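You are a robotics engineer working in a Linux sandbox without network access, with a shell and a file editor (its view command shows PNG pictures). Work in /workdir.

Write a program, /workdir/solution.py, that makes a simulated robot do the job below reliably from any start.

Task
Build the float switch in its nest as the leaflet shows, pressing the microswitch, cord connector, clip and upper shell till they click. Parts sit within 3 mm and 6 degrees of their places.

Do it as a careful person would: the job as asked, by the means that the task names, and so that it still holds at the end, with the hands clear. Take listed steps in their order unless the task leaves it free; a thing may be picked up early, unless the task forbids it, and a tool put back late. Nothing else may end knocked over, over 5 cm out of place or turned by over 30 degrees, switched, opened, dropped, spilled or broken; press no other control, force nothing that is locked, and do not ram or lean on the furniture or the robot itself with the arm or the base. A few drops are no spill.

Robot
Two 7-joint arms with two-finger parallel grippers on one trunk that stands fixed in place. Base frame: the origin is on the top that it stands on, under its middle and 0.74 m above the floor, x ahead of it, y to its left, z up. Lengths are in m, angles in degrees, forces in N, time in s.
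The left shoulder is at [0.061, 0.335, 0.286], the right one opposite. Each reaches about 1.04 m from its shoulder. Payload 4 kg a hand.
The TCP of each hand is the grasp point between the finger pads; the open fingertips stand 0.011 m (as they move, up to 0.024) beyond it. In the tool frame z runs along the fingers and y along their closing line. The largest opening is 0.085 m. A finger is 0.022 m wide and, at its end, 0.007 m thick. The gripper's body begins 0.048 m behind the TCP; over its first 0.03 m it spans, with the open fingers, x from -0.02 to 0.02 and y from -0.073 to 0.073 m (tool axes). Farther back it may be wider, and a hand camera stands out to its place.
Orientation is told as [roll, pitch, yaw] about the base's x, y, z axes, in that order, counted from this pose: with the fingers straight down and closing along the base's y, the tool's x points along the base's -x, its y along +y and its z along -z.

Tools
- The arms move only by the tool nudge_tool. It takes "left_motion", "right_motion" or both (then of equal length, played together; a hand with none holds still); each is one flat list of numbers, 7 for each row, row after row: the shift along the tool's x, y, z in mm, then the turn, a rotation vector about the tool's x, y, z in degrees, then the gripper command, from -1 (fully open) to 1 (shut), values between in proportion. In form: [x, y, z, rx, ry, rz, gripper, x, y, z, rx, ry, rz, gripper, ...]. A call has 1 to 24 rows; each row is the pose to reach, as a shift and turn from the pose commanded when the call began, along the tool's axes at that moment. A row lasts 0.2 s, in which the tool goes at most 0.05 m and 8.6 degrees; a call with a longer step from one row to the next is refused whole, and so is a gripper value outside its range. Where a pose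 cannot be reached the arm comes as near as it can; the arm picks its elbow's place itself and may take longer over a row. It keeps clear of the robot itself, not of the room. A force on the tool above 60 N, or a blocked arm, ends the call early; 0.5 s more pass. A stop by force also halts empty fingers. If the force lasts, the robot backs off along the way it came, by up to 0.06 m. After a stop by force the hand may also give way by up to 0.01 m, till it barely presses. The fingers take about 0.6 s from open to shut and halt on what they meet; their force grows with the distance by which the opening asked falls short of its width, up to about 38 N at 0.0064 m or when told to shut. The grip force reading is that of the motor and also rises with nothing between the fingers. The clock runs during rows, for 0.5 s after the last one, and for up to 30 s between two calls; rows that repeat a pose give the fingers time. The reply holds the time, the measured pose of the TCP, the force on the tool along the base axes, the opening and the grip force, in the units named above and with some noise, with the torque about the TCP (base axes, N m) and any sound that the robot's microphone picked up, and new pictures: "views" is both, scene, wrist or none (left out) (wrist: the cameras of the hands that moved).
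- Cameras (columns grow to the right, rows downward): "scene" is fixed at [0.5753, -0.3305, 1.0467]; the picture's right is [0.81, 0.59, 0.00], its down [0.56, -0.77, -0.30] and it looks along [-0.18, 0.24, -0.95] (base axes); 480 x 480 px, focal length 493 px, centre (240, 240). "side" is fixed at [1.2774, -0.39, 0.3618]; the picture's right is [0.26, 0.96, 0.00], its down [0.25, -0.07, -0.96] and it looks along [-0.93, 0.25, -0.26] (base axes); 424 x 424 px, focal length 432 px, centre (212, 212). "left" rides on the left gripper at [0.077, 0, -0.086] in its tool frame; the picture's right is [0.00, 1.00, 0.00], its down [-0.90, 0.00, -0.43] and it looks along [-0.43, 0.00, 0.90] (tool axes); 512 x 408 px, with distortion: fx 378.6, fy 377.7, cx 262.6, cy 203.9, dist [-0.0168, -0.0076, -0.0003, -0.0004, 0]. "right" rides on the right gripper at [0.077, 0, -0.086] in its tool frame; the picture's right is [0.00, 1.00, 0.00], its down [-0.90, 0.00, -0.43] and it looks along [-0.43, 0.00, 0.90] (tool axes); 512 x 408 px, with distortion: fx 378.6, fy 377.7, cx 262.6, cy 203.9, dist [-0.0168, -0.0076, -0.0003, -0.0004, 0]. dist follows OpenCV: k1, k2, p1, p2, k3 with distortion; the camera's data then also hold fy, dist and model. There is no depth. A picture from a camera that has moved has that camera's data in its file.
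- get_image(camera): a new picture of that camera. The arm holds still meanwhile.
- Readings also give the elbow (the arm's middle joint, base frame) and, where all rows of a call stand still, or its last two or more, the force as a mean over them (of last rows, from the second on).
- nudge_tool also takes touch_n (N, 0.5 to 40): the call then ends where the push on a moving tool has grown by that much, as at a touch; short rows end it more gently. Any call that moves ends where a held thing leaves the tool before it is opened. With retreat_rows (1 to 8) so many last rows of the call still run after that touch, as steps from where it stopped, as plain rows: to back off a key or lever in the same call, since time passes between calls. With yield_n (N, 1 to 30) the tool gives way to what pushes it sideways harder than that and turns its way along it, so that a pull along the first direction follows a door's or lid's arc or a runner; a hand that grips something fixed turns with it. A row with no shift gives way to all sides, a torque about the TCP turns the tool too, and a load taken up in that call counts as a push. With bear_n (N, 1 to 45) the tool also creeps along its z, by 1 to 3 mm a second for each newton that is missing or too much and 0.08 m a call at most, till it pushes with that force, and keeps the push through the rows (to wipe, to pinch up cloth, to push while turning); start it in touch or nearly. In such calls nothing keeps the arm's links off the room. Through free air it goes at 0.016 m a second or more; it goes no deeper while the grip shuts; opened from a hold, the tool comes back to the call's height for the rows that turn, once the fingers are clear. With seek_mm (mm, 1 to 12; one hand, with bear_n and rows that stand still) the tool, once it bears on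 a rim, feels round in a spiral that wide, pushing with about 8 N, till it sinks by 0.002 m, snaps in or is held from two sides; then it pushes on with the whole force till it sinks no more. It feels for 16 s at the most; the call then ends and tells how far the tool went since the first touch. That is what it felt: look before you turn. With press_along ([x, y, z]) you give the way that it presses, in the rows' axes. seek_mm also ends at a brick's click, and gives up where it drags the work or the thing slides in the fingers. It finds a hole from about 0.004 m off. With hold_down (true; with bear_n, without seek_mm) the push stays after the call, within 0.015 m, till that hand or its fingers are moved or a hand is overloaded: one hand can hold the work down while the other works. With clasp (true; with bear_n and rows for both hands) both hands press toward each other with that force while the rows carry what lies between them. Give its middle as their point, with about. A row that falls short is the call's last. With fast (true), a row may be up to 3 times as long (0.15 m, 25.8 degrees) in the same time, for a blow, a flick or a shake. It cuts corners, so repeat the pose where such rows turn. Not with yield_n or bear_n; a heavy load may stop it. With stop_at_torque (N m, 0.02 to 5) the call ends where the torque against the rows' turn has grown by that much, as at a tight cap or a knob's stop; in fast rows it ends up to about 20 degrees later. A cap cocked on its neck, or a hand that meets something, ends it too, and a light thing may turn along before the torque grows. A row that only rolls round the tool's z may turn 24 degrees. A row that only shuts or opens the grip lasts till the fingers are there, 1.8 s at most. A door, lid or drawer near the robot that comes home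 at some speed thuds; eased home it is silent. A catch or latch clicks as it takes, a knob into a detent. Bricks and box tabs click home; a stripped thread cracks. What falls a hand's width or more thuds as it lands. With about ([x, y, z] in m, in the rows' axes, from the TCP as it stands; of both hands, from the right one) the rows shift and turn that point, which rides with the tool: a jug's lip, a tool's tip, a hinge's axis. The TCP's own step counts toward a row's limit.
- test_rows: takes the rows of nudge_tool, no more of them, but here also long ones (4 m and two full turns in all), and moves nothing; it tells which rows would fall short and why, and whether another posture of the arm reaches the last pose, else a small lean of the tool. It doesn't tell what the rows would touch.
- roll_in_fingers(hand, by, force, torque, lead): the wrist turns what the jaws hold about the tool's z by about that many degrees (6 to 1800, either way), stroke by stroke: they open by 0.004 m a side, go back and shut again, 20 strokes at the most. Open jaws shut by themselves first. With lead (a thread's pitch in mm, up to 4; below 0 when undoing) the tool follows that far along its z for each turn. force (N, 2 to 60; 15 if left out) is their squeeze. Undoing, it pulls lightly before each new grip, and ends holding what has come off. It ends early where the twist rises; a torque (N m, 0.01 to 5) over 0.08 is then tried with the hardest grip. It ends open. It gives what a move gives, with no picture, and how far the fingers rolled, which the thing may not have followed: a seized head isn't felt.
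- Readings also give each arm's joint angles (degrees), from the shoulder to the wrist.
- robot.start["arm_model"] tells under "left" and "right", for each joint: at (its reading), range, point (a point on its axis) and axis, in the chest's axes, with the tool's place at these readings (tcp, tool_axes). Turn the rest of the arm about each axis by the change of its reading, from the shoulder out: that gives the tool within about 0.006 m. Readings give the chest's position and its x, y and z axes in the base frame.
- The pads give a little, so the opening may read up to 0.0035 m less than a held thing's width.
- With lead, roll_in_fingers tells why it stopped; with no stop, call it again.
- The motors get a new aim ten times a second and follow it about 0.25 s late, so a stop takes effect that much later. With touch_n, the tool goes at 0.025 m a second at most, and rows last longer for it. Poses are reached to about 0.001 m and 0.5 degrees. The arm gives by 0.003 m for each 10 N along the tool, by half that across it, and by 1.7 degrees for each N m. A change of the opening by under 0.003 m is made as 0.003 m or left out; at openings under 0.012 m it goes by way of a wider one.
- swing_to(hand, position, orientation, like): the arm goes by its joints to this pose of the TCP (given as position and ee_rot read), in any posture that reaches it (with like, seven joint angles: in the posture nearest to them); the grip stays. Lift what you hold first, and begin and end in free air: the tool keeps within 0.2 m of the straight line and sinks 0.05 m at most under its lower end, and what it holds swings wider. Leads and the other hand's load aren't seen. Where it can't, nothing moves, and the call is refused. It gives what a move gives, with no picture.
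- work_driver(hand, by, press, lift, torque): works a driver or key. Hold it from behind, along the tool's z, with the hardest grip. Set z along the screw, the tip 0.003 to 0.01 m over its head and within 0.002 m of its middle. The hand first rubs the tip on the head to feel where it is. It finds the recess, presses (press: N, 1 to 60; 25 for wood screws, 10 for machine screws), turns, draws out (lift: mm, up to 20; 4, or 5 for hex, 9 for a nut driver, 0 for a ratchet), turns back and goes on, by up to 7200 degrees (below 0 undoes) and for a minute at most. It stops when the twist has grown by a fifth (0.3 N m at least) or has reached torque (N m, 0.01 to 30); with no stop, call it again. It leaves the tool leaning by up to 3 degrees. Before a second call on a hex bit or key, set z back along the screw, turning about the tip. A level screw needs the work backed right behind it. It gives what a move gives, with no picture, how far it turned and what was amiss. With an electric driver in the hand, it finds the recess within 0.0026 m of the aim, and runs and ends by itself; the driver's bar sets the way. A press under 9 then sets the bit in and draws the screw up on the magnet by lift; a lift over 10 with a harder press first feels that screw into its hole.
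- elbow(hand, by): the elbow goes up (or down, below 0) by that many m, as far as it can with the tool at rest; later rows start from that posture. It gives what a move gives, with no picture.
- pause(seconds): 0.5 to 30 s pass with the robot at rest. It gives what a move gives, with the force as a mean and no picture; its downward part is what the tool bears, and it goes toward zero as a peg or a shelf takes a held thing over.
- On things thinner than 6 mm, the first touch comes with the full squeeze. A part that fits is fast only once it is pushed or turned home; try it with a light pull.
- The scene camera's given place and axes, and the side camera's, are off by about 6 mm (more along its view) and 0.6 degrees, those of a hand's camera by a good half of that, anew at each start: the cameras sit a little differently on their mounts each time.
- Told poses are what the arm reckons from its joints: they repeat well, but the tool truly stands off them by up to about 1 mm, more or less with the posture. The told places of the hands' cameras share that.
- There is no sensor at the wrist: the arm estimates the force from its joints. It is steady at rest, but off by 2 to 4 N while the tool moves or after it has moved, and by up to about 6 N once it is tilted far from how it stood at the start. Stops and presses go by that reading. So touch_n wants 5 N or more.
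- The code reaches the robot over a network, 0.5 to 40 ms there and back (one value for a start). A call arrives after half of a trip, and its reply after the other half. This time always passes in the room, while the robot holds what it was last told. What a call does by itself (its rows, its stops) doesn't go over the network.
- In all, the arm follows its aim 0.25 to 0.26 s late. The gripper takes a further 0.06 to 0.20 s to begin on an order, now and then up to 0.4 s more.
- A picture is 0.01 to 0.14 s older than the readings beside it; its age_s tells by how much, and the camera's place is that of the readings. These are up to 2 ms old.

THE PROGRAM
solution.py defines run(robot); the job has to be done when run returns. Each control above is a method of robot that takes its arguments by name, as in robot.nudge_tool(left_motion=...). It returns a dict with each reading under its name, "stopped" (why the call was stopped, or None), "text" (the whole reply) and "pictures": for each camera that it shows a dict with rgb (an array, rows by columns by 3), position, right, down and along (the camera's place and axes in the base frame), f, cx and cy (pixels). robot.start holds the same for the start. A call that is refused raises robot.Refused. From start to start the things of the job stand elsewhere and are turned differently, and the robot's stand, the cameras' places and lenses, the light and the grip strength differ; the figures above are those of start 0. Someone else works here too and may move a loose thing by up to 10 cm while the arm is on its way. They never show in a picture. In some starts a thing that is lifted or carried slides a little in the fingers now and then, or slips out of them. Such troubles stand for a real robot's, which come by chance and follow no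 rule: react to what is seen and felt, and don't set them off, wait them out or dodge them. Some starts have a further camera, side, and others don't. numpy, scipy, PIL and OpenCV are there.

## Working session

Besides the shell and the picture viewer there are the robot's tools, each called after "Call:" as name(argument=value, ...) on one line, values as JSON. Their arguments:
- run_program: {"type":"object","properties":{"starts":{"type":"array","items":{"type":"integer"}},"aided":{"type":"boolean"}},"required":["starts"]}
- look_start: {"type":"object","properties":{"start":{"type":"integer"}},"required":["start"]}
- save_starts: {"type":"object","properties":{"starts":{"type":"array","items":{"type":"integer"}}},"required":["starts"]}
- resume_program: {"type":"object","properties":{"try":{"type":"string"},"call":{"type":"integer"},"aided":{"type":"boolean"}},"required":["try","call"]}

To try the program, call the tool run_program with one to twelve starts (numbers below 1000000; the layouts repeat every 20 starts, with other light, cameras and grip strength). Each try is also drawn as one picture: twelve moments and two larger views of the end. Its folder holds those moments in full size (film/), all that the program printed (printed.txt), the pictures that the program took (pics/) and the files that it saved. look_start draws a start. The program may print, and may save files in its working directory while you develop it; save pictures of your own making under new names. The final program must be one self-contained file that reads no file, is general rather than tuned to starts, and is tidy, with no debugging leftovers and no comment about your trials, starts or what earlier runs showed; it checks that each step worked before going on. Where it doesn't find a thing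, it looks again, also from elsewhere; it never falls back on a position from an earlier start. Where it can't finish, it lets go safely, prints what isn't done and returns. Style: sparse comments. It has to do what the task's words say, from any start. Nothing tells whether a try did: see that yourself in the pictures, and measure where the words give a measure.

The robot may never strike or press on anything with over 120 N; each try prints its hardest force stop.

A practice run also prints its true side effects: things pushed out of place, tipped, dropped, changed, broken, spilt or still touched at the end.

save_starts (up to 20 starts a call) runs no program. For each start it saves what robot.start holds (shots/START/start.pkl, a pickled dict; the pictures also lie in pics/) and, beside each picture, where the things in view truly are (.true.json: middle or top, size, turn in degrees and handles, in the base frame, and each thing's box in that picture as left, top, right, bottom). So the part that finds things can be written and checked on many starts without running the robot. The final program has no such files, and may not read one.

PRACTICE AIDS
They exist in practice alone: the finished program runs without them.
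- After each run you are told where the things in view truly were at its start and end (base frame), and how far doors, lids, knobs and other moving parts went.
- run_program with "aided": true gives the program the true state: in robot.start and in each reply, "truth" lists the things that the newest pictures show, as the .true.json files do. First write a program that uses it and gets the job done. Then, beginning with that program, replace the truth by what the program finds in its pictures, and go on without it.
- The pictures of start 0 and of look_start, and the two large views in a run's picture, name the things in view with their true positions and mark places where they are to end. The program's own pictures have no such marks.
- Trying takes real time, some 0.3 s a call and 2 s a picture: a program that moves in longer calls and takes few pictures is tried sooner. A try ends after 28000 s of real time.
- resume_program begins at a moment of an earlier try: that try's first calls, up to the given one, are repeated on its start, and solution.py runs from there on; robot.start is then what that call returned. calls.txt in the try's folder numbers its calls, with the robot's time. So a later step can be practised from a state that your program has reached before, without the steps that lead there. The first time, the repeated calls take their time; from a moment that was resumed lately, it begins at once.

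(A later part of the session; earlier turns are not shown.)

```bash
cd /workdir && cat src/60_build.py
```

```text
# ---------------------------------------------------------------- handling

# The fingers come down a stand's z and close along its y. Lie is how the part is to be set down; None means fitted.
Grip = collections.namedtuple('Grip', 'pose stand width top height limit tilt lie')
Grasp = collections.namedtuple('Grasp', 'cost arm posture rest grip hold opening')
TILTS = sorted(itertools.product(range(-56, 57, 8), range(-18, 19, 6)), key=lambda t: abs(t[0]) + 2.5 * abs(t[1]))
LEANS = range(0, 61, 15)
OFFSETS = ((0, 0), (0, 0), (0, -0.6), (0, 0.6), (0.7, 0), (-0.7, 0), (0, -1.1), (0, 1.1), (1.4, 0), (-1.4, 0))
BAY = (-0.015, 0, 0)
SEATED = 0.0035
WIDEST = 0.07
BENT = 32  # an elbow angle that leaves some reach to spare
STEPS = 16


class Load:
    """A part in the fingers, with its pose in the tool; another pose has to fit proof times better to be believed."""

    def __init__(self, part, grip, pose):
        self.part, self.width, self.lie, self.pose, self.skew = part, grip.width, grip.lie, pose, np.eye(4)
        self.pads, self.picked = shift(z=tip_reach(grip.width) - 0.004), grip.pose
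        self.slide, self.proof, self.landings = np.eye(4), 1.33, 0

    def measure(self, view, guesses, others=()):
        """The pose as a picture alone has it, and the share of the edges found."""
        sigma = (2, 0.3, 2, 0.3, 0.1 if self.part.round else 5, 0.1)
        pads = view.tool @ self.pads
        T, share = best_of(fit([view], self.part.model, view.tool @ T, sigma, pads, others) for T in guesses)
        return inv(view.tool) @ T, share

    def follow(self, view, others):
        """Measures it again, with the skew of the first such measurement taken out; tells whether it has slid."""
        model, was = self.part.model, self.skew @ self.pose
        _, kept = fit([view], model, view.tool @ was, (0.1,) * 6, others=others, spreads=(1, 1))
        swung = [view.tool @ self.pads @ turn(y=a) @ inv(self.pads) @ was
                 for a in ([0] if self.part.round else range(-32, 33, 4))]
        hits = [inv(view.tool) @ T for _, T in ranked(matches(view, model, swung, 0.008, others, level=False))[:3]]
        sunk = [shift(z=z * MM) @ inv(slide) @ was for slide in (np.eye(4), self.slide) for z in range(-1, 4)]
        now, share = self.measure(view, sunk + [shift(y=(was - T)[1, 3]) @ T for T in hits], others)
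        moved = np.percentile(np.abs(np.r_[0, Edges(view, model, view.tool @ was, 0).moved(view.tool @ now)]), 90)
        note('in hand', pose_text(inv(was) @ now), 'kept', kept, 'free', share, 'px', moved, view.arm.width)  # dbg
        slid = share > max(self.proof * kept, 0.3) and moved > 1.2
        if slid:
            note('SLID', pose_text(inv(was) @ now), 'kept', kept, 'free', share, 'px', moved, truth_text(view.arm.cell, self.part))  # dbg
            self.pose, self.slide, self.proof = inv(self.skew) @ now, now @ inv(was), min(self.proof, 1.15)
        return slid


def stand_in(part, across, up):
    """A frame under a part's middle with y and z along two directions in it, and the part's width and height there."""
    R = frame(np.array([np.cross(across, up), across, up]).T)
    pts = apply(inv(R), part.model.vertices)
    low, high = pts.min(0), pts.max(0)
    return R @ shift(*(low + high)[:2] / 2, low[2]), *(high - low)[1:]


def grips(part, pose):
    """Groups of grips on a part, the best group first."""
    poses = [pose @ turn(z=spin) for spin in (part.turns if part.round else [0])]
    usual, sky = (shift(part.grip_x), part.width, part.model.high[2]), pose[2, :3]
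    if on_bench(pose):
        yield [Grip(T, *usual, part.grip_z, part.grip_limit, (0, 0), None) for T in poses]
    if lean(pose) < 45:
        for tilt in TILTS:
            yield [Grip(T, *usual, 0.004, part.grip_limit, tilt, np.eye(4)) for T in poses]
        ways = [] if part.round else [(axis, UP) for axis in np.eye(3)[:2]]
    else:
        axis = np.cross(sky, UP) if lean(pose) < 150 else np.cross(sky, [0, 1, 0] if part.radius < 0.035 else [1, 0, 0])
        ways = [(unit(axis), sky), (np.cross(unit(axis), sky), sky)]
        stand, width, top = stand_in(part, *ways[0])
        for by in (lean(pose) if lean(pose) < 100 else lean(pose) - 90) - np.array([0, 12, 24]):
            yield [Grip(pose, stand, width, top, 0.001, top / 2, (tilt, 0), inv(stand @ turn(y=by)))
                   for tilt in range(0, 61, 6) if abs(by - tilt) <= 60 and width < WIDEST]
    groups = [(ways, tilt) for tilt in TILTS]
    if part.small and apply(pose, part.model.vertices)[:, 2].min() > 0.003:
        # Between the shell's walls there may be room only for a grip across the corners.
        groups.append(([(turn(z=yaw)[:3, 1] @ pose[:3, :3], sky) for yaw in range(0, 180, 10)], (0, 0)))
    for ways, tilt in groups:
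        stands = [stand_in(part, *way) for way in ways]
        yield [Grip(pose, stand, width, top, 0.001, top - 0.003, tilt, inv(stand))
               for stand, width, top in stands if width < WIDEST]


class Builder:
    """Takes up the parts and fits them, one after the other."""

    def __init__(self, robot):
        self.cell, self.shunned = Cell(robot), []

    def holds(self, grip, relief):
        """The tool's poses in a grip's stand that keep the hand off everything else, with an opening and a cost."""
        reach, stand = tip_reach(grip.width), grip.pose @ grip.stand
        for flip in (0, 180):
            # From over its narrow end, a shell hides the nest from the camera.
            blind = flip and grip.width > 0.05
            tip = turn(x=grip.tilt[1], y=grip.tilt[0]) @ turn(z=flip) @ DOWN
            for spare, along in ((0.016, 0), (0.008, 0), (0.008, -0.004), (0.008, 0.004)):
                hold = shift(along, 0, grip.height) @ tip @ shift(z=-reach)
                hand = np.vstack([finger_points(grip.width), finger_points(grip.width + spare), HAND_POINTS])
                hold = shift(z=max(0, 0.001 - relief.room(apply(stand @ hold, hand)))) @ hold
                pads = apply(hold, [(x, s * grip.width / 2, reach) for s in SIDES for x in (-0.006, 0.006)])
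                if pads[:, 2].reshape(2, 2).min(1).max() <= grip.limit:
                    yield hold, grip.width + spare, 0.5 * (spare < 0.016) + 0.5 * (along != 0) + 3 * blind
                    break

    def grasps(self, part, group, relief, margin=MARGIN):
        cell = self.cell
        for grip in group:
            for (hold, opening, cost), arm in itertools.product(self.holds(grip, relief), cell.arms):
                q, strain, rest = cell.reach(arm, self.column(grip.pose @ grip.stand @ hold), opening, margin)
                if q is None:
                    continue
                cost += strain + np.abs(q - arm.joints).max() / 200
                if grip.lie is None:
                    ends = self.deliveries(arm, part, inv(grip.stand @ hold), q)
                    cost += min((end[0] for end in ends), default=math.inf)
                else:
                    set_down = grip.lie @ grip.stand @ hold
                    tips, hand = (apply(set_down, pts)[:, 2].min() for pts in (finger_points(grip.width), HAND_POINTS))
                    cost += math.inf if hand < tips + 0.004 else abs(lean(set_down @ DOWN) - lean(hold @ DOWN)) / 30
                if cost < math.inf:
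                    yield Grasp(cost, arm, q, rest, grip, hold, opening)

    def deliveries(self, arm, part, held, start):
        """Ways to bring a held part over its place: cost, posture, the other arm's rest, its pose in the tool."""
        for held in (held, held @ turn(z=180))[:len(part.turns)]:
            q, cost, rest = self.cell.reach(arm, self.column(self.cell.home(part) @ inv(held)), part.width + 0.01)
            if q is not None:
                yield cost + np.abs(q - start).max() / 200, q, rest, held

    def column(self, T):
        """A pose of the tool with the one above it from which it is approached."""
        return [shift(z=max(self.cell.headroom() + 0.035 - T[2, 3], 0.03)) @ T, T]

    def choose_grasp(self, part):
        """The best grasp; after each miss, the next best. Tight ones come last."""
        relief = self.cell.relief(part)
        grasps = (grasp for margin in (MARGIN, 0) for group in grips(part, part.pose)
                  for grasp in sorted(self.grasps(part, group, relief, margin), key=lambda grasp: grasp.cost))
        options = list(itertools.islice(grasps, part.misses + 1))
        if not options:
            body = apply(part.pose, part.model.vertices)
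            part.lose(part.spot)
            self.cell.forget(part, part.radius + 0.03)
            if not part.round:
                self.drag(part, body, relief)
            raise Trouble(f'no hand could grip the {part.name} where it lay')
        return options[-1]

    def pulls(self, part, body, relief):
        """Shifts that take a part to the middle of the shell's bay, or over free bench away from the robot's feet."""
        inward = apply(self.cell.nest, BAY) - part.spot
        if len(self.cell.built) == 1 and np.linalg.norm(inward) < 0.018:
            yield inward * [1, 1, 0]
        feet = np.array([(0, 0), *(arm.chain.foot for arm in self.cell.arms)])
        outward = part.spot - self.cell.nest[:3, 3]
        for pull in sorted(level(circle(0, 0, 0.05, 12), 0), key=lambda pull: pull @ outward):
            before, after = (np.linalg.norm(feet - p[:2], axis=1).min() for p in (part.spot, part.spot + pull))
            swept = np.vstack([body + share * pull for share in (0.3, 0.65, 1)])
            if after > min(before + 0.03, 0.15) and not relief.under(swept).any():
                yield pull

    def drags(self, part, body, relief):
        """Ways for shut fingers that lean along a pull to come down on a part: arm, posture, rest, poses, pull."""
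        cell, top = self.cell, body[:, 2].max()
        low = 0.002 if body[:, 2].min() < 0.003 else top - 0.002
        hand = np.vstack([finger_points(0), HAND_POINTS])
        pulls = self.pulls(part, body, relief)
        for tilt, pull, yaw, arm in itertools.product(LEANS, pulls, (0, 180, 90, 270), cell.arms):
            tool = turn(y=tilt, z=math.degrees(math.atan2(pull[1], pull[0]))) @ turn(z=yaw) @ DOWN
            tips = apply(tool, level(oblong(-0.01, 0.01, -0.006, 0.006), tip_reach(0)))
            tool = shift(*part.spot - tips[tips[:, 2] < tips[:, 2].min() + MM].mean(0)) @ tool
            poses = [shift(*share * pull + z * UP) @ tool
                     for share, z in ((1, cell.headroom()), (0, top + 0.008), (0, low), (1, low))]
            if all(relief.room(apply(T, hand)) > 0 for T in poses):
                q, _, rest = cell.reach(arm, poses, 0)
                if q is not None:
                    yield arm, q, rest, poses[1:3], pull

    def drag(self, part, body, relief):
        """Draws a part into the open under the fingertips, if there is a way."""
        for arm, q, rest, (over, under), pull in itertools.islice(self.drags(part, body, relief), 1):
            note('drag', arm.side, pose_text(over @ DOWN), pull / MM)  # dbg
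            arm.open(0)
            self.cell.bring(arm, q, rest)
            arm.approach(over)
            arm.feel(shift(z=-0.002) @ under)
            note('drag touch', pose_text(arm.pose @ DOWN), arm.read('contact_force'))  # dbg
            arm.play([shift(*share * pull - MM * UP) @ arm.aim for share in (0, 1)], 0.003, touch_n=14)
            note('drag end', pose_text(arm.pose @ DOWN), arm.read('contact_force'))  # dbg
            part.spot = part.spot + pull
            arm.rise((over - arm.aim)[2, 3], pace=0.002)

    def pick(self, part):
        """Lifts a part from where it was found; gives the arm."""
        cell = self.cell
        _, arm, posture, rest, grip, hold, opening = self.choose_grasp(part)
        note('grasp', grip.tilt, grip.lie is None, arm.side, 'width', grip.width, 'lie', None if grip.lie is None else lean(grip.lie))  # dbg
        part.pose, misses = grip.pose, part.misses
        part.misses += 1
        cell.bring(arm, posture, rest)
        arm.open(opening)
        cell.track(arm.look(), part, 0.006)
        above = grip.top + 0.006 - apply(hold, finger_points(opening))[:, 2].min()
        arm.approach(part.pose @ grip.stand @ shift(z=above) @ hold)
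        cell.track(arm.look(), part, 0.003)
        free = arm.play([part.pose @ grip.stand @ hold], 0.002, touch_n=7)
        if free:
            arm.open(0)
        if not free or abs(arm.width - grip.width) > (0.0035 if grip.lie is None else 0.0075):
            arm.open(opening)
            part.lose(part.spot)
            raise Trouble(f'the fingers did not close on the {part.name}')
        view = arm.look()
        middle = grip.stand @ shift(z=grip.top / 2)
        centred = inv(view.tool) @ part.pose @ middle
        centred[1, 3] = 0
        sigma = (1, 0.5, 0.2, 0.5 + abs(grip.tilt[1]) / 2, 0.5, 0.1 if part.round else 3)
        T, _ = fit([view], part.model, view.tool @ centred @ inv(middle), sigma, view.tool @ centred, cell.covers())
        load = arm.load = Load(part, grip._replace(width=arm.width), inv(view.tool) @ T)
        load.skew = load.measure(view, [load.pose], cell.covers())[0] @ inv(load.pose)
        note('gripped', pose_text(T), _, 'width', arm.width, 'in hand', pose_text(grip.stand @ hold @ load.pose))  # dbg
        part.pose, part.spot, part.loose = None, None, part.press is not None
        arm.rise_clear()
        part.astray, part.misses = False, misses * (grip.lie is None)
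        self.watch(arm)
        return arm

    def watch(self, arm):
        """Looks whether a part that is to be fitted has slid in the fingers."""
        if arm.load.lie is None:
            arm.load.follow(arm.look(), self.cell.covers())

    def free_places(self, part, relief):
        """Spots of clear bench round the nest, about 24 mm apart."""
        cell, spots = self.cell, {}
        for chart in cell.charts:
            odd, seen = chart.band(chart.odd, 0, part.radius + 0.02)
            for spot in chart.pts[::12, ::12][((odd[..., 0] < 0.01) & (seen > 0.98))[::12, ::12]] * [1, 1, 0]:
                around = level(np.vstack([circle(*spot[:2], r) for r in np.linspace(0.01, part.radius + 0.025, 5)]), 0)
                if (np.linalg.norm(spot - cell.nest[:3, 3]) < 0.3 and not relief.under(around).any()
                        and all(np.linalg.norm(spot - used) > berth for used, berth in self.shunned)):
                    spots[tuple(spot // (12 * chart.CELL))] = spot
        return list(spots.values())

    def seek_room(self, part):
        """Charts the bench afresh till enough free places are known for a part; more are wanted after a setback."""
        cell = self.cell
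        relief, views = cell.relief(part), cell.overviews()
        while len(self.free_places(part, relief)) < min(20 * part.steps, 50) and (view := next(views, None)):
            cell.charts.append(cell.chart(view))
            note('NOTE room', len(self.free_places(part, relief)))  # dbg

    def resting_place(self, arm):
        """A pose on the bench from which the held part can be taken well, and the way there."""
        cell, load, part = self.cell, arm.load, arm.load.part
        relief = cell.relief(part)
        lies = [part.model.resting(T) for T in (np.eye(4) if load.lie is None else load.lie, load.picked)]
        spots = sorted(self.free_places(part, relief),
                       key=lambda p: np.linalg.norm(p - arm.pose[:3, 3]) + np.linalg.norm(p - cell.nest[:3, 3]) / 2)
        for lie, limit, spot, yaw in itertools.product(lies, (1.5, 4, math.inf), spots[:120], (0, 180, 90, 270)):
            pose = shift(*spot) @ turn(z=heading(cell.nest) + yaw) @ lie
            q, cost, rest = cell.reach(arm, self.column(pose @ inv(load.pose)), load.width + 0.01)
            if cost < limit and relief.room(apply(pose @ inv(load.pose), HAND_POINTS)) > 0:
                grasps = self.grasps(part, next(grips(part, pose)), relief)
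                if limit > 4 or any(grasp.cost + cost < limit + 1 and grasp.posture[3] > BENT for grasp in grasps):
                    return pose, q, rest
        raise Trouble(f'no room for the {part.name}')

    def set_down(self, arm):
        """Puts the held part on the bench."""
        cell, load, part = self.cell, arm.load, arm.load.part
        pose, q, rest = self.resting_place(arm)
        note('set down at', pose_text(pose))  # dbg
        spot = apply(pose, part.model.middle) * [1, 1, 0]
        self.shunned.append((spot, 0.06))
        cell.bring(arm, q, rest)
        self.watch(arm)
        load.landings += 1
        tips = max(0, -apply(pose @ inv(load.pose), finger_points(load.width))[:, 2].min())
        arm.approach(shift(z=tips + 0.012) @ pose @ inv(load.pose))
        self.watch(arm)
        arm.feel(*(shift(z=z) @ pose @ inv(load.pose) for z in (tips + 0.006, -0.002)))
        early = (arm.pose @ load.pose - pose)[2, 3] > tips + 0.005
        if early and load.landings < 2:
            raise Trouble(f'something lies under the {part.name}')
        self.shunned[-1] = spot, 0.015
        arm.open(load.width + 0.012)
        part.spot, part.top, part.astray = spot, pose[:3, 2], early or load.lie is not None

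    def proud(self, part, pose):
        """How far the highest corner of a part's foot stands above its place."""
        (x0, y0, _), (x1, y1, _) = part.model.low, part.model.high
        return apply(pose, level(oblong(x0, x1, y0, y1) * 0.9, 0))[:, 2].max() - self.cell.home(part)[2, 3]

    def insert(self, arm):
        """Lowers the held part into its place and lets go of it there."""
        cell, load, part = self.cell, arm.load, arm.load.part
        options = list(self.deliveries(arm, part, load.pose, arm.joints))
        if not options:
            raise Trouble(f'the {part.name} is held the wrong way for the nest')
        _, q, rest, load.pose = min(options, key=lambda option: option[0])
        cell.bring(arm, q, rest)
        above = cell.top() + 0.003 - cell.home(part)[2, 3]
        for dx, dy in OFFSETS:
            for look in range(4):
                view = arm.look()
                slid = load.follow(view, cell.covers())
                cell.update(view)
                goal = cell.home(part) @ shift(dx * MM, dy * MM)
                note('hover error', pose_text(inv(goal) @ view.tool @ load.pose))  # dbg
                arm.approach(goal @ shift(part.way[0, 0], 0, above) @ inv(load.pose))
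                if look and not slid:
                    break
            clicks = cell.clicks
            arm.feel(*(goal @ shift(x, 0, z) @ inv(load.pose) for x, z in part.way))
            self.watch(arm)
            proud = self.proud(part, arm.pose @ load.pose)
            note('down', pose_text(inv(goal) @ arm.pose @ load.pose), arm.read('contact_force'), 'proud', proud / MM)  # dbg
            part.loose &= cell.clicks == clicks
            if proud < SEATED + max(part.release, 0) or cell.clicks > clicks:
                break
            load.proof = 1.1
            arm.rise(above - proud + 0.005)
        else:
            part.misses += 1
            raise Trouble(f'the {part.name} does not go in')
        arm.open(load.width + 0.007)
        part.pose = cell.home(part)
        cell.built.append(part)
        arm.rise(0.035)
        self.inspect(arm.look(), part)

    def inspect(self, view, part):
        """Checks that a part sits in its place, if need be from a second side."""
        cell = self.cell
        if not cell.sits(view, part) and not cell.sits(cell.look_into(part, after=view), part):
            cell.built.remove(part)
            part.lose(part.pose[:3, 3])
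            raise Trouble(f'the {part.name} does not sit in its place')

    def finish(self, arm, part):
        if part.loose:
            arm.open(0)
            (self.roll if part.round else self.press)(arm, part)

    def roll(self, arm, part):
        """Rolls the ball toward its place under the fingertips, which go twice as far and keep off the striker."""
        home = self.cell.home(part)
        at = (inv(home) @ part.pose)[0, 3]
        by = np.clip(-at, -0.004, 0.004)
        tool = arm.fingertips_at(apply(home, (min(at - by / 2, 0.0045), 0, part.model.high[2])))
        arm.approach(shift(z=0.004) @ tool)
        arm.feel(shift(z=-0.002) @ tool)
        note('roll', at / MM, pose_text(inv(tool) @ arm.pose), arm.read('contact_force'))  # dbg
        arm.play([shift(*2 * by * home[:3, 0]) @ arm.aim], 0.0005)
        arm.rise(0.005, pace=0.0005)
        arm.rise(0.03)
        arm.open(0.06)

    def press(self, arm, part):
        """Pushes a part down with the fingertips, harder and harder, till it clicks."""
        cell, clicks = self.cell, self.cell.clicks
        tool = arm.fingertips_at(apply(part.pose, part.press))
        # The arm gives outward under load. The slant cancels that and keeps the loose parts from being jerked about.
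        way = -UP - 0.35 * unit(np.r_[tool[:2, 3] - arm.chain.foot, 0]) - 0.1 * cell.nest[:3, 0]
        arm.approach(shift(*-0.007 * way) @ tool)
        idle = arm.read('contact_force')[2]
        with contextlib.suppress(Trouble):
            arm.feel(shift(*0.004 * way) @ tool)
            note('press touch', pose_text(inv(tool) @ arm.pose), arm.read('contact_force'))  # dbg
            for depth in np.arange(0.01, 0.05, 0.003):
                if cell.clicks > clicks or arm.read('contact_force')[2] - idle > 50:
                    break
                arm.play([shift(*depth * way) @ tool], 0.003)
                note('push', depth, arm.read('contact_force'), pose_text(inv(tool) @ arm.pose))  # dbg
        part.loose = cell.clicks == clicks
        arm.play([shift(*-0.004 * way) @ tool], 0.005)
        arm.rise(0.03)
        arm.open(0.06)
        if part.loose:
            self.take_out(arm, part)

    def take_out(self, arm, part):
        """Puts a part that does not click back on the bench; one that could be upside down is taken to be so."""
        self.inspect(arm.look(), part)
        self.cell.built.remove(part)
        part.spot, part.astray = part.pose[:3, 3] * [1, 1, 0], True
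        if part.flip is not None:
            part.pose = part.pose @ part.flip
        note('TROUBLE no click', part.name)  # dbg
        self.set_down(self.pick(part))

    def clear_away(self, arm):
        """Sets down a part that has been in the nest, and checks the loose part that it may have moved there."""
        self.set_down(arm)
        for part in self.cell.built[-1:]:
            if part.press is None:
                self.inspect(self.cell.look_into(part), part)

    def step(self, part):
        """Takes a part one step toward being fitted, from whatever state things are in."""
        cell = self.cell
        holder = next((arm for arm in cell.arms if arm.load), None)
        if holder:
            self.clear_away(holder)
        elif part in cell.built:
            view = cell.look_into(part)
            self.inspect(view, part)
            self.finish(view.arm, part)
        else:
            self.seek_room(part)
            cell.find(part)
            if cell.in_place(part, part.pose):
                part.pose, part.astray = cell.home(part), False
                cell.built.append(part)
                return
            in_nest = np.linalg.norm(part.spot - cell.nest[:3, 3]) < 0.06
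            arm = self.pick(part)
            if arm.load.lie is None:
                self.insert(arm)
                self.finish(arm, part)
            elif in_nest:
                self.clear_away(arm)
            else:
                self.set_down(arm)

    def undone(self):
        return [part for part in self.cell.parts if part.loose or part not in self.cell.built]

    def attempt(self, action, *arguments):
        try:
            action(*arguments)
            return True
        except (Trouble, ValueError, self.cell.robot.Refused) as trouble:
            note('TROUBLE', repr(trouble), self.cell.last['time'], len(self.cell.robot.log))  # dbg
            print(f'Trouble: {trouble}')
            return False

    def let_go(self, arm):
        """Lowers what the hand holds till it touches, and opens."""
        arm.feel(shift(z=0.01 - arm.pose[2, 3]) @ arm.aim)
        arm.open(arm.load.width + 0.012)

    def withdraw(self):
        for arm in self.cell.arms:
            if arm.load and not self.attempt(self.set_down, arm) and arm.load:
                self.attempt(self.let_go, arm)
        for arm in sorted(self.cell.arms, key=lambda arm: arm.pose[2, 3]):
            self.attempt(arm.park)

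    def build(self):
        if self.attempt(self.cell.survey) or self.attempt(self.cell.survey):
            while self.undone() and (part := self.undone()[0]).steps < STEPS:
                note('=====', part.name, self.cell.last['time'], len(self.cell.robot.log))  # dbg
                part.steps += 1
                self.attempt(self.step, part)

    def run(self):
        try:
            self.build()
        finally:
            self.withdraw()
        if self.undone():
            print('Not done:', ', '.join(part.name for part in self.undone()))
        else:
            print('The float switch is built.')
            note('ALL DONE')  # dbg


def run(robot):
    Builder(robot).run()
```

```bash
cd /workdir && cat tools/cases.py && cat tools/build.py && cat tools/ed.py && cat src/25_parts.py
```

```text
exec(open('/workdir/tools/off.py').read())
import multiprocessing as mp, io, contextlib
VERBOSE='v' in sys.argv
def one(job):
    run,k=job; d=rundir(run); start,log=pickle.load(open(d+'/log.pkl','rb')); c=pickle.load(open(d+'/cases.pkl','rb'))[k]
    b,cell,part,v1,v2=setup(start,log,c); buf=io.StringIO(); t0=time.time()
    global note
    lines=[]
    def note(*a):
        if VERBOSE or a[0]=='astray' or (a[0]=='print' and part.printed): lines.append('        '+' '.join(str(round(float(x),2) if isinstance(x,(float,np.floating)) else np.round(x,2) if isinstance(x,list) else x) for x in a))
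    T=cell.recognise_astray(v1,part); t=c['truth']
    if T is None: res='None'
    else:
        e=(apply(T,part.model.middle)-t['centre'])*1000
        res='%s err %s lean %.0f/%d yaw %.0f/%.0f'%('OK ' if np.linalg.norm(e)<6.5 else 'BAD',e.round(1),lean(T),t['tilt'],heading(T),t['yaw'])
    vis=bool(v1.inside(v1.project(np.array([t['centre']]))[0],10))
    ims=[draw(v,[(part.model,T if T is not None else shift(*t['centre']))],half=45,scale=3) if vis or T is not None else np.zeros((9,9,3),np.uint8) for v in (v1,v2)] if 'pic' in sys.argv else []
    for im in ims: cv2.putText(im,'%s:%d'%(run,k),(3,14),0,0.5,(0,255,255),1)
    return '%s:%d %s %s z%.0f %s %.0fs%s'%(run,k,part.name,'visible' if vis else 'absent',t['centre'][2]*1000,res,time.time()-t0,'' if c['second']>c['first'] else ' (no 2nd)')+('\n'+'\n'.join(lines) if 'q' not in sys.argv and lines else ''),ims
jobs=[]
for a in sys.argv[1:]:
    if not a[0].isdigit(): continue
    if ':' in a: jobs+=[(a.split(':')[0],int(k)) for k in a.split(':')[1].split(',')]
    else:
        for d in sorted(glob.glob('/workdir/runs/%s*'%a)): jobs+=[(d.split('/')[-1],k) for k in range(len(pickle.load(open(d+'/cases.pkl','rb'))))]
cv2.setNumThreads(1)
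with mp.Pool(os.cpu_count()) as p: R=p.map(one,jobs,1)
for r,_ in R: print(r)
if 'pic' in sys.argv: sheet([i for _,ims in R for i in ims],n=6,size=220)
import glob,sys,re
src=''.join(open(f).read() for f in sorted(glob.glob('/workdir/src/*.py')))
if 'final' in sys.argv:
    src=''.join(l for l in src.splitlines(True) if not l.rstrip().endswith('# dbg'))
else:
    src+=open('/workdir/tools/dbg.py').read()
    for f in sys.argv[1:]: src+=open(f).read()
compile(src,'solution.py','exec')
open('/workdir/solution.py','w').write(src); print(len(src.splitlines()),'lines')
def sub(path, old, new, n=1):
    path='/workdir/src/'+path if '/' not in path else path
    s=open(path).read()
    assert s.count(old)==n, (path, old, s.count(old))
    open(path,'w').write(s.replace(old,new))
# ---------------------------------------------------------------- the job's things (mm)
# Each stands on z = 0 with +x toward the cord's end of the float.

SHELL = (-24.85, 26.35, 32.95, 17.9)
SIDES = (-1, 1)
REVERSIBLE = ('microswitch', 'cord connector', 'striker')


def nest_solids():
    return [box(-79.6, 89.6, -49.7, 49.7, 0.2, 7.2), box(58, 70.7, -7.7, 7.7, 7.8, 13.5),
            wall(SHELL, [(0.7, 7.8), (6.15, 7.8), (6.15, 12.7), (2.15, 12.7), (0.7, 10.8)])]


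def lower_shell_solids():
    solids = [wall(SHELL, [(-3, 0), (0, 0), (0, 13.8), (-3, 13.8)], notch=5),
              loft([level(egg(SHELL, -0.5), 0.1), level(egg(SHELL, -0.5), 3.9)]),
              box(15.2, 31, -12.85, 12.85, 3.9, 9.9), box(-44.4, -41.3, -8, 8, 3.9, 8.9)]
    for s in SIDES:
        solids += [box(-32.9, -6.9, s * 14, s * 17, 3.9, 8.9), box(5.7, 8.6, s * 5, s * 13, 3.9, 8.9),
                   loft([level(circle(26, s * 9.5, r, 12), z) for r, z in ((1.35, 9.9), (1.35, 15.3), (0.5, 17))])]
    return solids


def switch_solids():
    solids = [box(-7.85, 7.85, -13.85, 13.85, 0, 10.3), box(-10.4, -7.85, -2.9, 2.9, 2.7, 7.4)]
    for s in SIDES:
        solids += [box(7.85, 12, s * 2.7, s * 7.3, 4, 4.8),
                   loft([level(circle(3, s * 9.45, 1.95, 10), z) for z in (-0.02, 10.32)])]
    return solids


def connector_solids():
    sockets = [loft([np.insert(circle(s * 3.5, 8, 2.5, 10), 0, x, axis=1) for x in (14.5, 15.45)]) for s in SIDES]
    return [rounded_box(-2.55, 15, -7.9, 7.9, 0, 16, 1.8), box(-11.85, -2.6, -4.2, 4.2, 0, 16),
            box(-13.9, -11.85, -6.35, 6.35, 0, 16)] + sockets


def cage_solids():
    def flared(outline):
        return loft([level(outline(flare), z) for flare, z in ((0, 2.3), (0, 14.3), (1.1, 16))])
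    solids = [box(-23, 23, -13.5, 13.5, 0, 2.3), flared(lambda f: oblong(-23, -19.5 - f, -11.1, 11.1))]
    for s in SIDES:
        solids += [flared(lambda f: oblong(-23, 23, *sorted((s * (10 + f), s * 13.5)))),
                   flared(lambda f: oblong(19.4, 23, *sorted((s * (3.6 + f), s * 10))))]
    return solids


def striker_solids():
    return [box(-7.35, -2.55, -9.1, 9.1, 0.2, 19.7), box(-2.55, 7.8, -2.95, 2.95, 0.2, 19.7)]


def clip_solids():
    solids = [box(-22.9, 22.9, -13.35, 13.35, 13.1, 15.6)]
    for s in SIDES:
        solids += [box(-12, 12, s * 13.9, s * 16.7, 0, 16), box(-22.9, 22.9, s * 10.4, s * 13.35, 4.5, 13.1),
                   box(23.35, 26, s * 4.4, s * 10, 0, 16), box(-26, -23.35, s * 4.4, s * 10, 0, 16)]
    return solids


def upper_shell_solids():
    shape = (-24.9, 28.95, 32.8, 20.4)
    dome = [level(egg(shape, 7.8 * (math.cos(a) - 1)), 20 + 8.7 * math.sin(a)) for a in np.radians(range(0, 91, 15))]
    rim = [(-5.4, 4.2), (-1.4, 4.2), (-1.4, 0), (0, 0), (0, 13), (-5.4, 13)]
    return [wall(shape, rim, notch=4.9), loft([level(egg(shape), 13)] + dome)]


class Part:
    """A part: how it looks, how it is held and where it belongs.

    place is its x and z in the lower shell, grip the x of the fingertips and their usual and greatest height,
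    colour its mean over a disc of radius core, press the x at which a part that snaps is pushed home,
    way the x and z from its place at which it has the most room on the way down, release how far over its place
    it is let go and slack how far off it may sit. The striker is left 1.3 mm short of the cage's end wall,
    which would kick it back at any jolt, and so has less slack. The upper shell comes down behind the clip
    and moves forward before it reaches the connector.
    """

    def __init__(self, name, model, place, grip, width, colour, core, press=None, way=(), release=-0.5, slack=2.4,
                 turns=(0,)):
        self.name, self.model, self.turns, self.release, self.slack = name, model, turns, release * MM, slack * MM
        self.place = shift(place[0] * MM, 0, place[1] * MM)
        self.grip_x, self.grip_z, self.grip_limit = np.multiply(grip, MM)
        self.width, self.core, self.colour = width * MM, core * MM, np.array(colour)
        self.way = np.array([*way, (0, release)]) * MM
        self.press = None if press is None else np.array([press * MM, 0, model.high[2]])
        self.radius = np.linalg.norm(model.vertices[:, :2], axis=1).max()
        self.round, self.vivid = isinstance(model, MirrorBall), np.linalg.norm(colour[1:]) > 0.5
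        self.least = 0.18 if self.round else 0.4
        self.flip = shift(z=model.low[2] + model.high[2]) @ turn(x=180) if name in REVERSIBLE else None
        self.half_turn = shift(*model.middle) @ turn(z=180) @ shift(*-model.middle)
        self.printed, self.small = name == 'microswitch', self.radius < 0.035 and not self.round
        self.pose, self.spot, self.top = None, None, UP
        self.loose, self.astray, self.misses, self.steps = press is not None, False, 0, 0

    def lose(self, spot):
        """From now on the part may lie anyhow, somewhere near a spot."""
        self.pose, self.spot, self.top, self.astray = None, spot * [1, 1, 0], UP, True

    def lies(self):
        """All the ways in which it can rest on the bench, with its middle over the origin."""
        return [np.eye(4)] if self.round else [turn(z=yaw) @ T for T in self.model.lies for yaw in range(0, 360, 12)]

    def distinct(self, hits, most, apart):
        """The poses of the first hits that differ from each other by some degrees or stand elsewhere."""
        kept, middle = [], np.r_[self.model.middle, 1]
        for _, T in hits[:400]:
            twins = [T] if self.flip is None else [T, T @ self.flip]
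            if len(kept) < most and all(min(angle(twin, S) for twin in twins) > apart
                                        or np.linalg.norm((T - S) @ middle) > 0.008 for S in kept):
                kept.append(T)
        return kept

    def mismatch(self, colour, in_nest=False):
        """How far a colour is from its own; in the nest the light is dimmer and bluer."""
        strength, off = np.linalg.norm(self.colour[1:]), colour - self.colour
        slack = np.array([0.09 + 0.25 * strength, 0.015 + 0.22 * strength, 0.015 + 0.22 * strength])
        return (((off - in_nest * np.clip(off, [-0.5, 0, 0], [0, 0, 0.06])) / slack) ** 2).sum(-1)


def leaflet_parts():
    """The parts in the leaflet's order."""
    return [
        Part('lower shell', Model(lower_shell_solids()), place=(0, 0), release=-2,
             grip=(-24, 6.5, 10), width=52, colour=(-0.3, -0.5, 0.66), core=17),
        Part('microswitch', Model(switch_solids()), place=(23, 10), press=1,
             grip=(0, 5, 6.5), width=28, colour=(-0.42, 0.11, 0.07), core=9),
        Part('cord connector', Model(connector_solids()), place=(56.3, 6), press=-6, way=[(-0.8, 5), (0, 2.5)],
             grip=(8.5, 4, 11), width=16, colour=(-0.18, 0.05, 0.12), core=7),
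        Part('ball cage', Model(cage_solids()), place=(-17.8, 4.2), release=-2,
             grip=(0, 10.8, 12), width=27, colour=(0.2, 0.08, 0.04), core=14),
        Part('striker', Model(striker_solids()), place=(2.5, 6.6), way=[(-1.3, 5), (0, 2.5)], release=-2, slack=1.1,
             grip=(-5, 14.5, 15.5), width=18, colour=(-0.25, -0.6, -0.32), core=5),
        Part('steel ball', MirrorBall(9.5), place=(-21, 6.6), release=7.5, slack=1.3, turns=range(0, 180, 20),
             grip=(0, 7, 8.3), width=19, colour=(0.25, 0.07, 0.08), core=5),
        Part('clip', Model(clip_solids()), place=(-17.8, 16), press=0, release=1.5, turns=(0, 180),
             grip=(0, 5, 11), width=33, colour=(0.1, 0.27, -1.15), core=12),
        Part('upper shell', Model(upper_shell_solids(), seam=13), place=(0, 9.5), press=0,
             way=[(-2.2, 15), (-0.7, 11.5), (-0.7, 5), (0, 2.5)],
             grip=(-24, 6, 15), width=57, colour=(-0.05, 1.0, 0.03), core=17)]


# ---------------------------------------------------------------- the gripper (mm, tool frame)

CAMERA = shift(0.0768, 0, -0.0861) @ turn(y=-25.49) @ turn(z=90)


def tip_reach(width):
    """How far the fingertips stand beyond the TCP at an opening (m)."""
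    return math.sqrt(0.05715 ** 2 - (width / 2 - 0.0056) ** 2) - 0.03255


def pad_model(width):
    half, tip = width / 2 / MM, tip_reach(width) / MM
    a = np.radians(range(0, 91, 30))
    side = np.vstack([[(11, tip - 37.5)], np.c_[6 + 5 * np.cos(a), tip - 5 + 5 * np.sin(a)]])
    outline = np.vstack([side, side[::-1] * [-1, 1]])
    return Model([loft([np.insert(outline, 1, y, axis=1) for y in sorted((s * (half + y0), s * (half + y1)))[::-1]])
                  for s in SIDES for y0, y1 in ((0, 1.55), (1.55, 6.6))])


def finger_model(width):
    """Blocks that cover the fingers, to tell what they hide."""
    half, tip = width / 2 / MM, tip_reach(width) / MM
    return Model([box(-x, x, s * half, s * (half + y), tip - z0, tip - z1) for s in SIDES
                  for x, y, z0, z1 in ((11, 6.6, 38, 0), (8, 15, 45, 6), (14, 42, 75, 39))])


def finger_points(width):
    """Points on the leading faces of the fingers."""
    half, tip = width / 2, tip_reach(width)
    return np.array([(x * MM, s * (half + y * MM), tip - z * MM) for s in SIDES
                     for xs, ys, z in ((11, (0, 6.6), 0), (8, (11, 15), 7), (14, (20, 31, 42), 39))
                     for x in np.linspace(-xs, xs, 5) for y in ys])
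```

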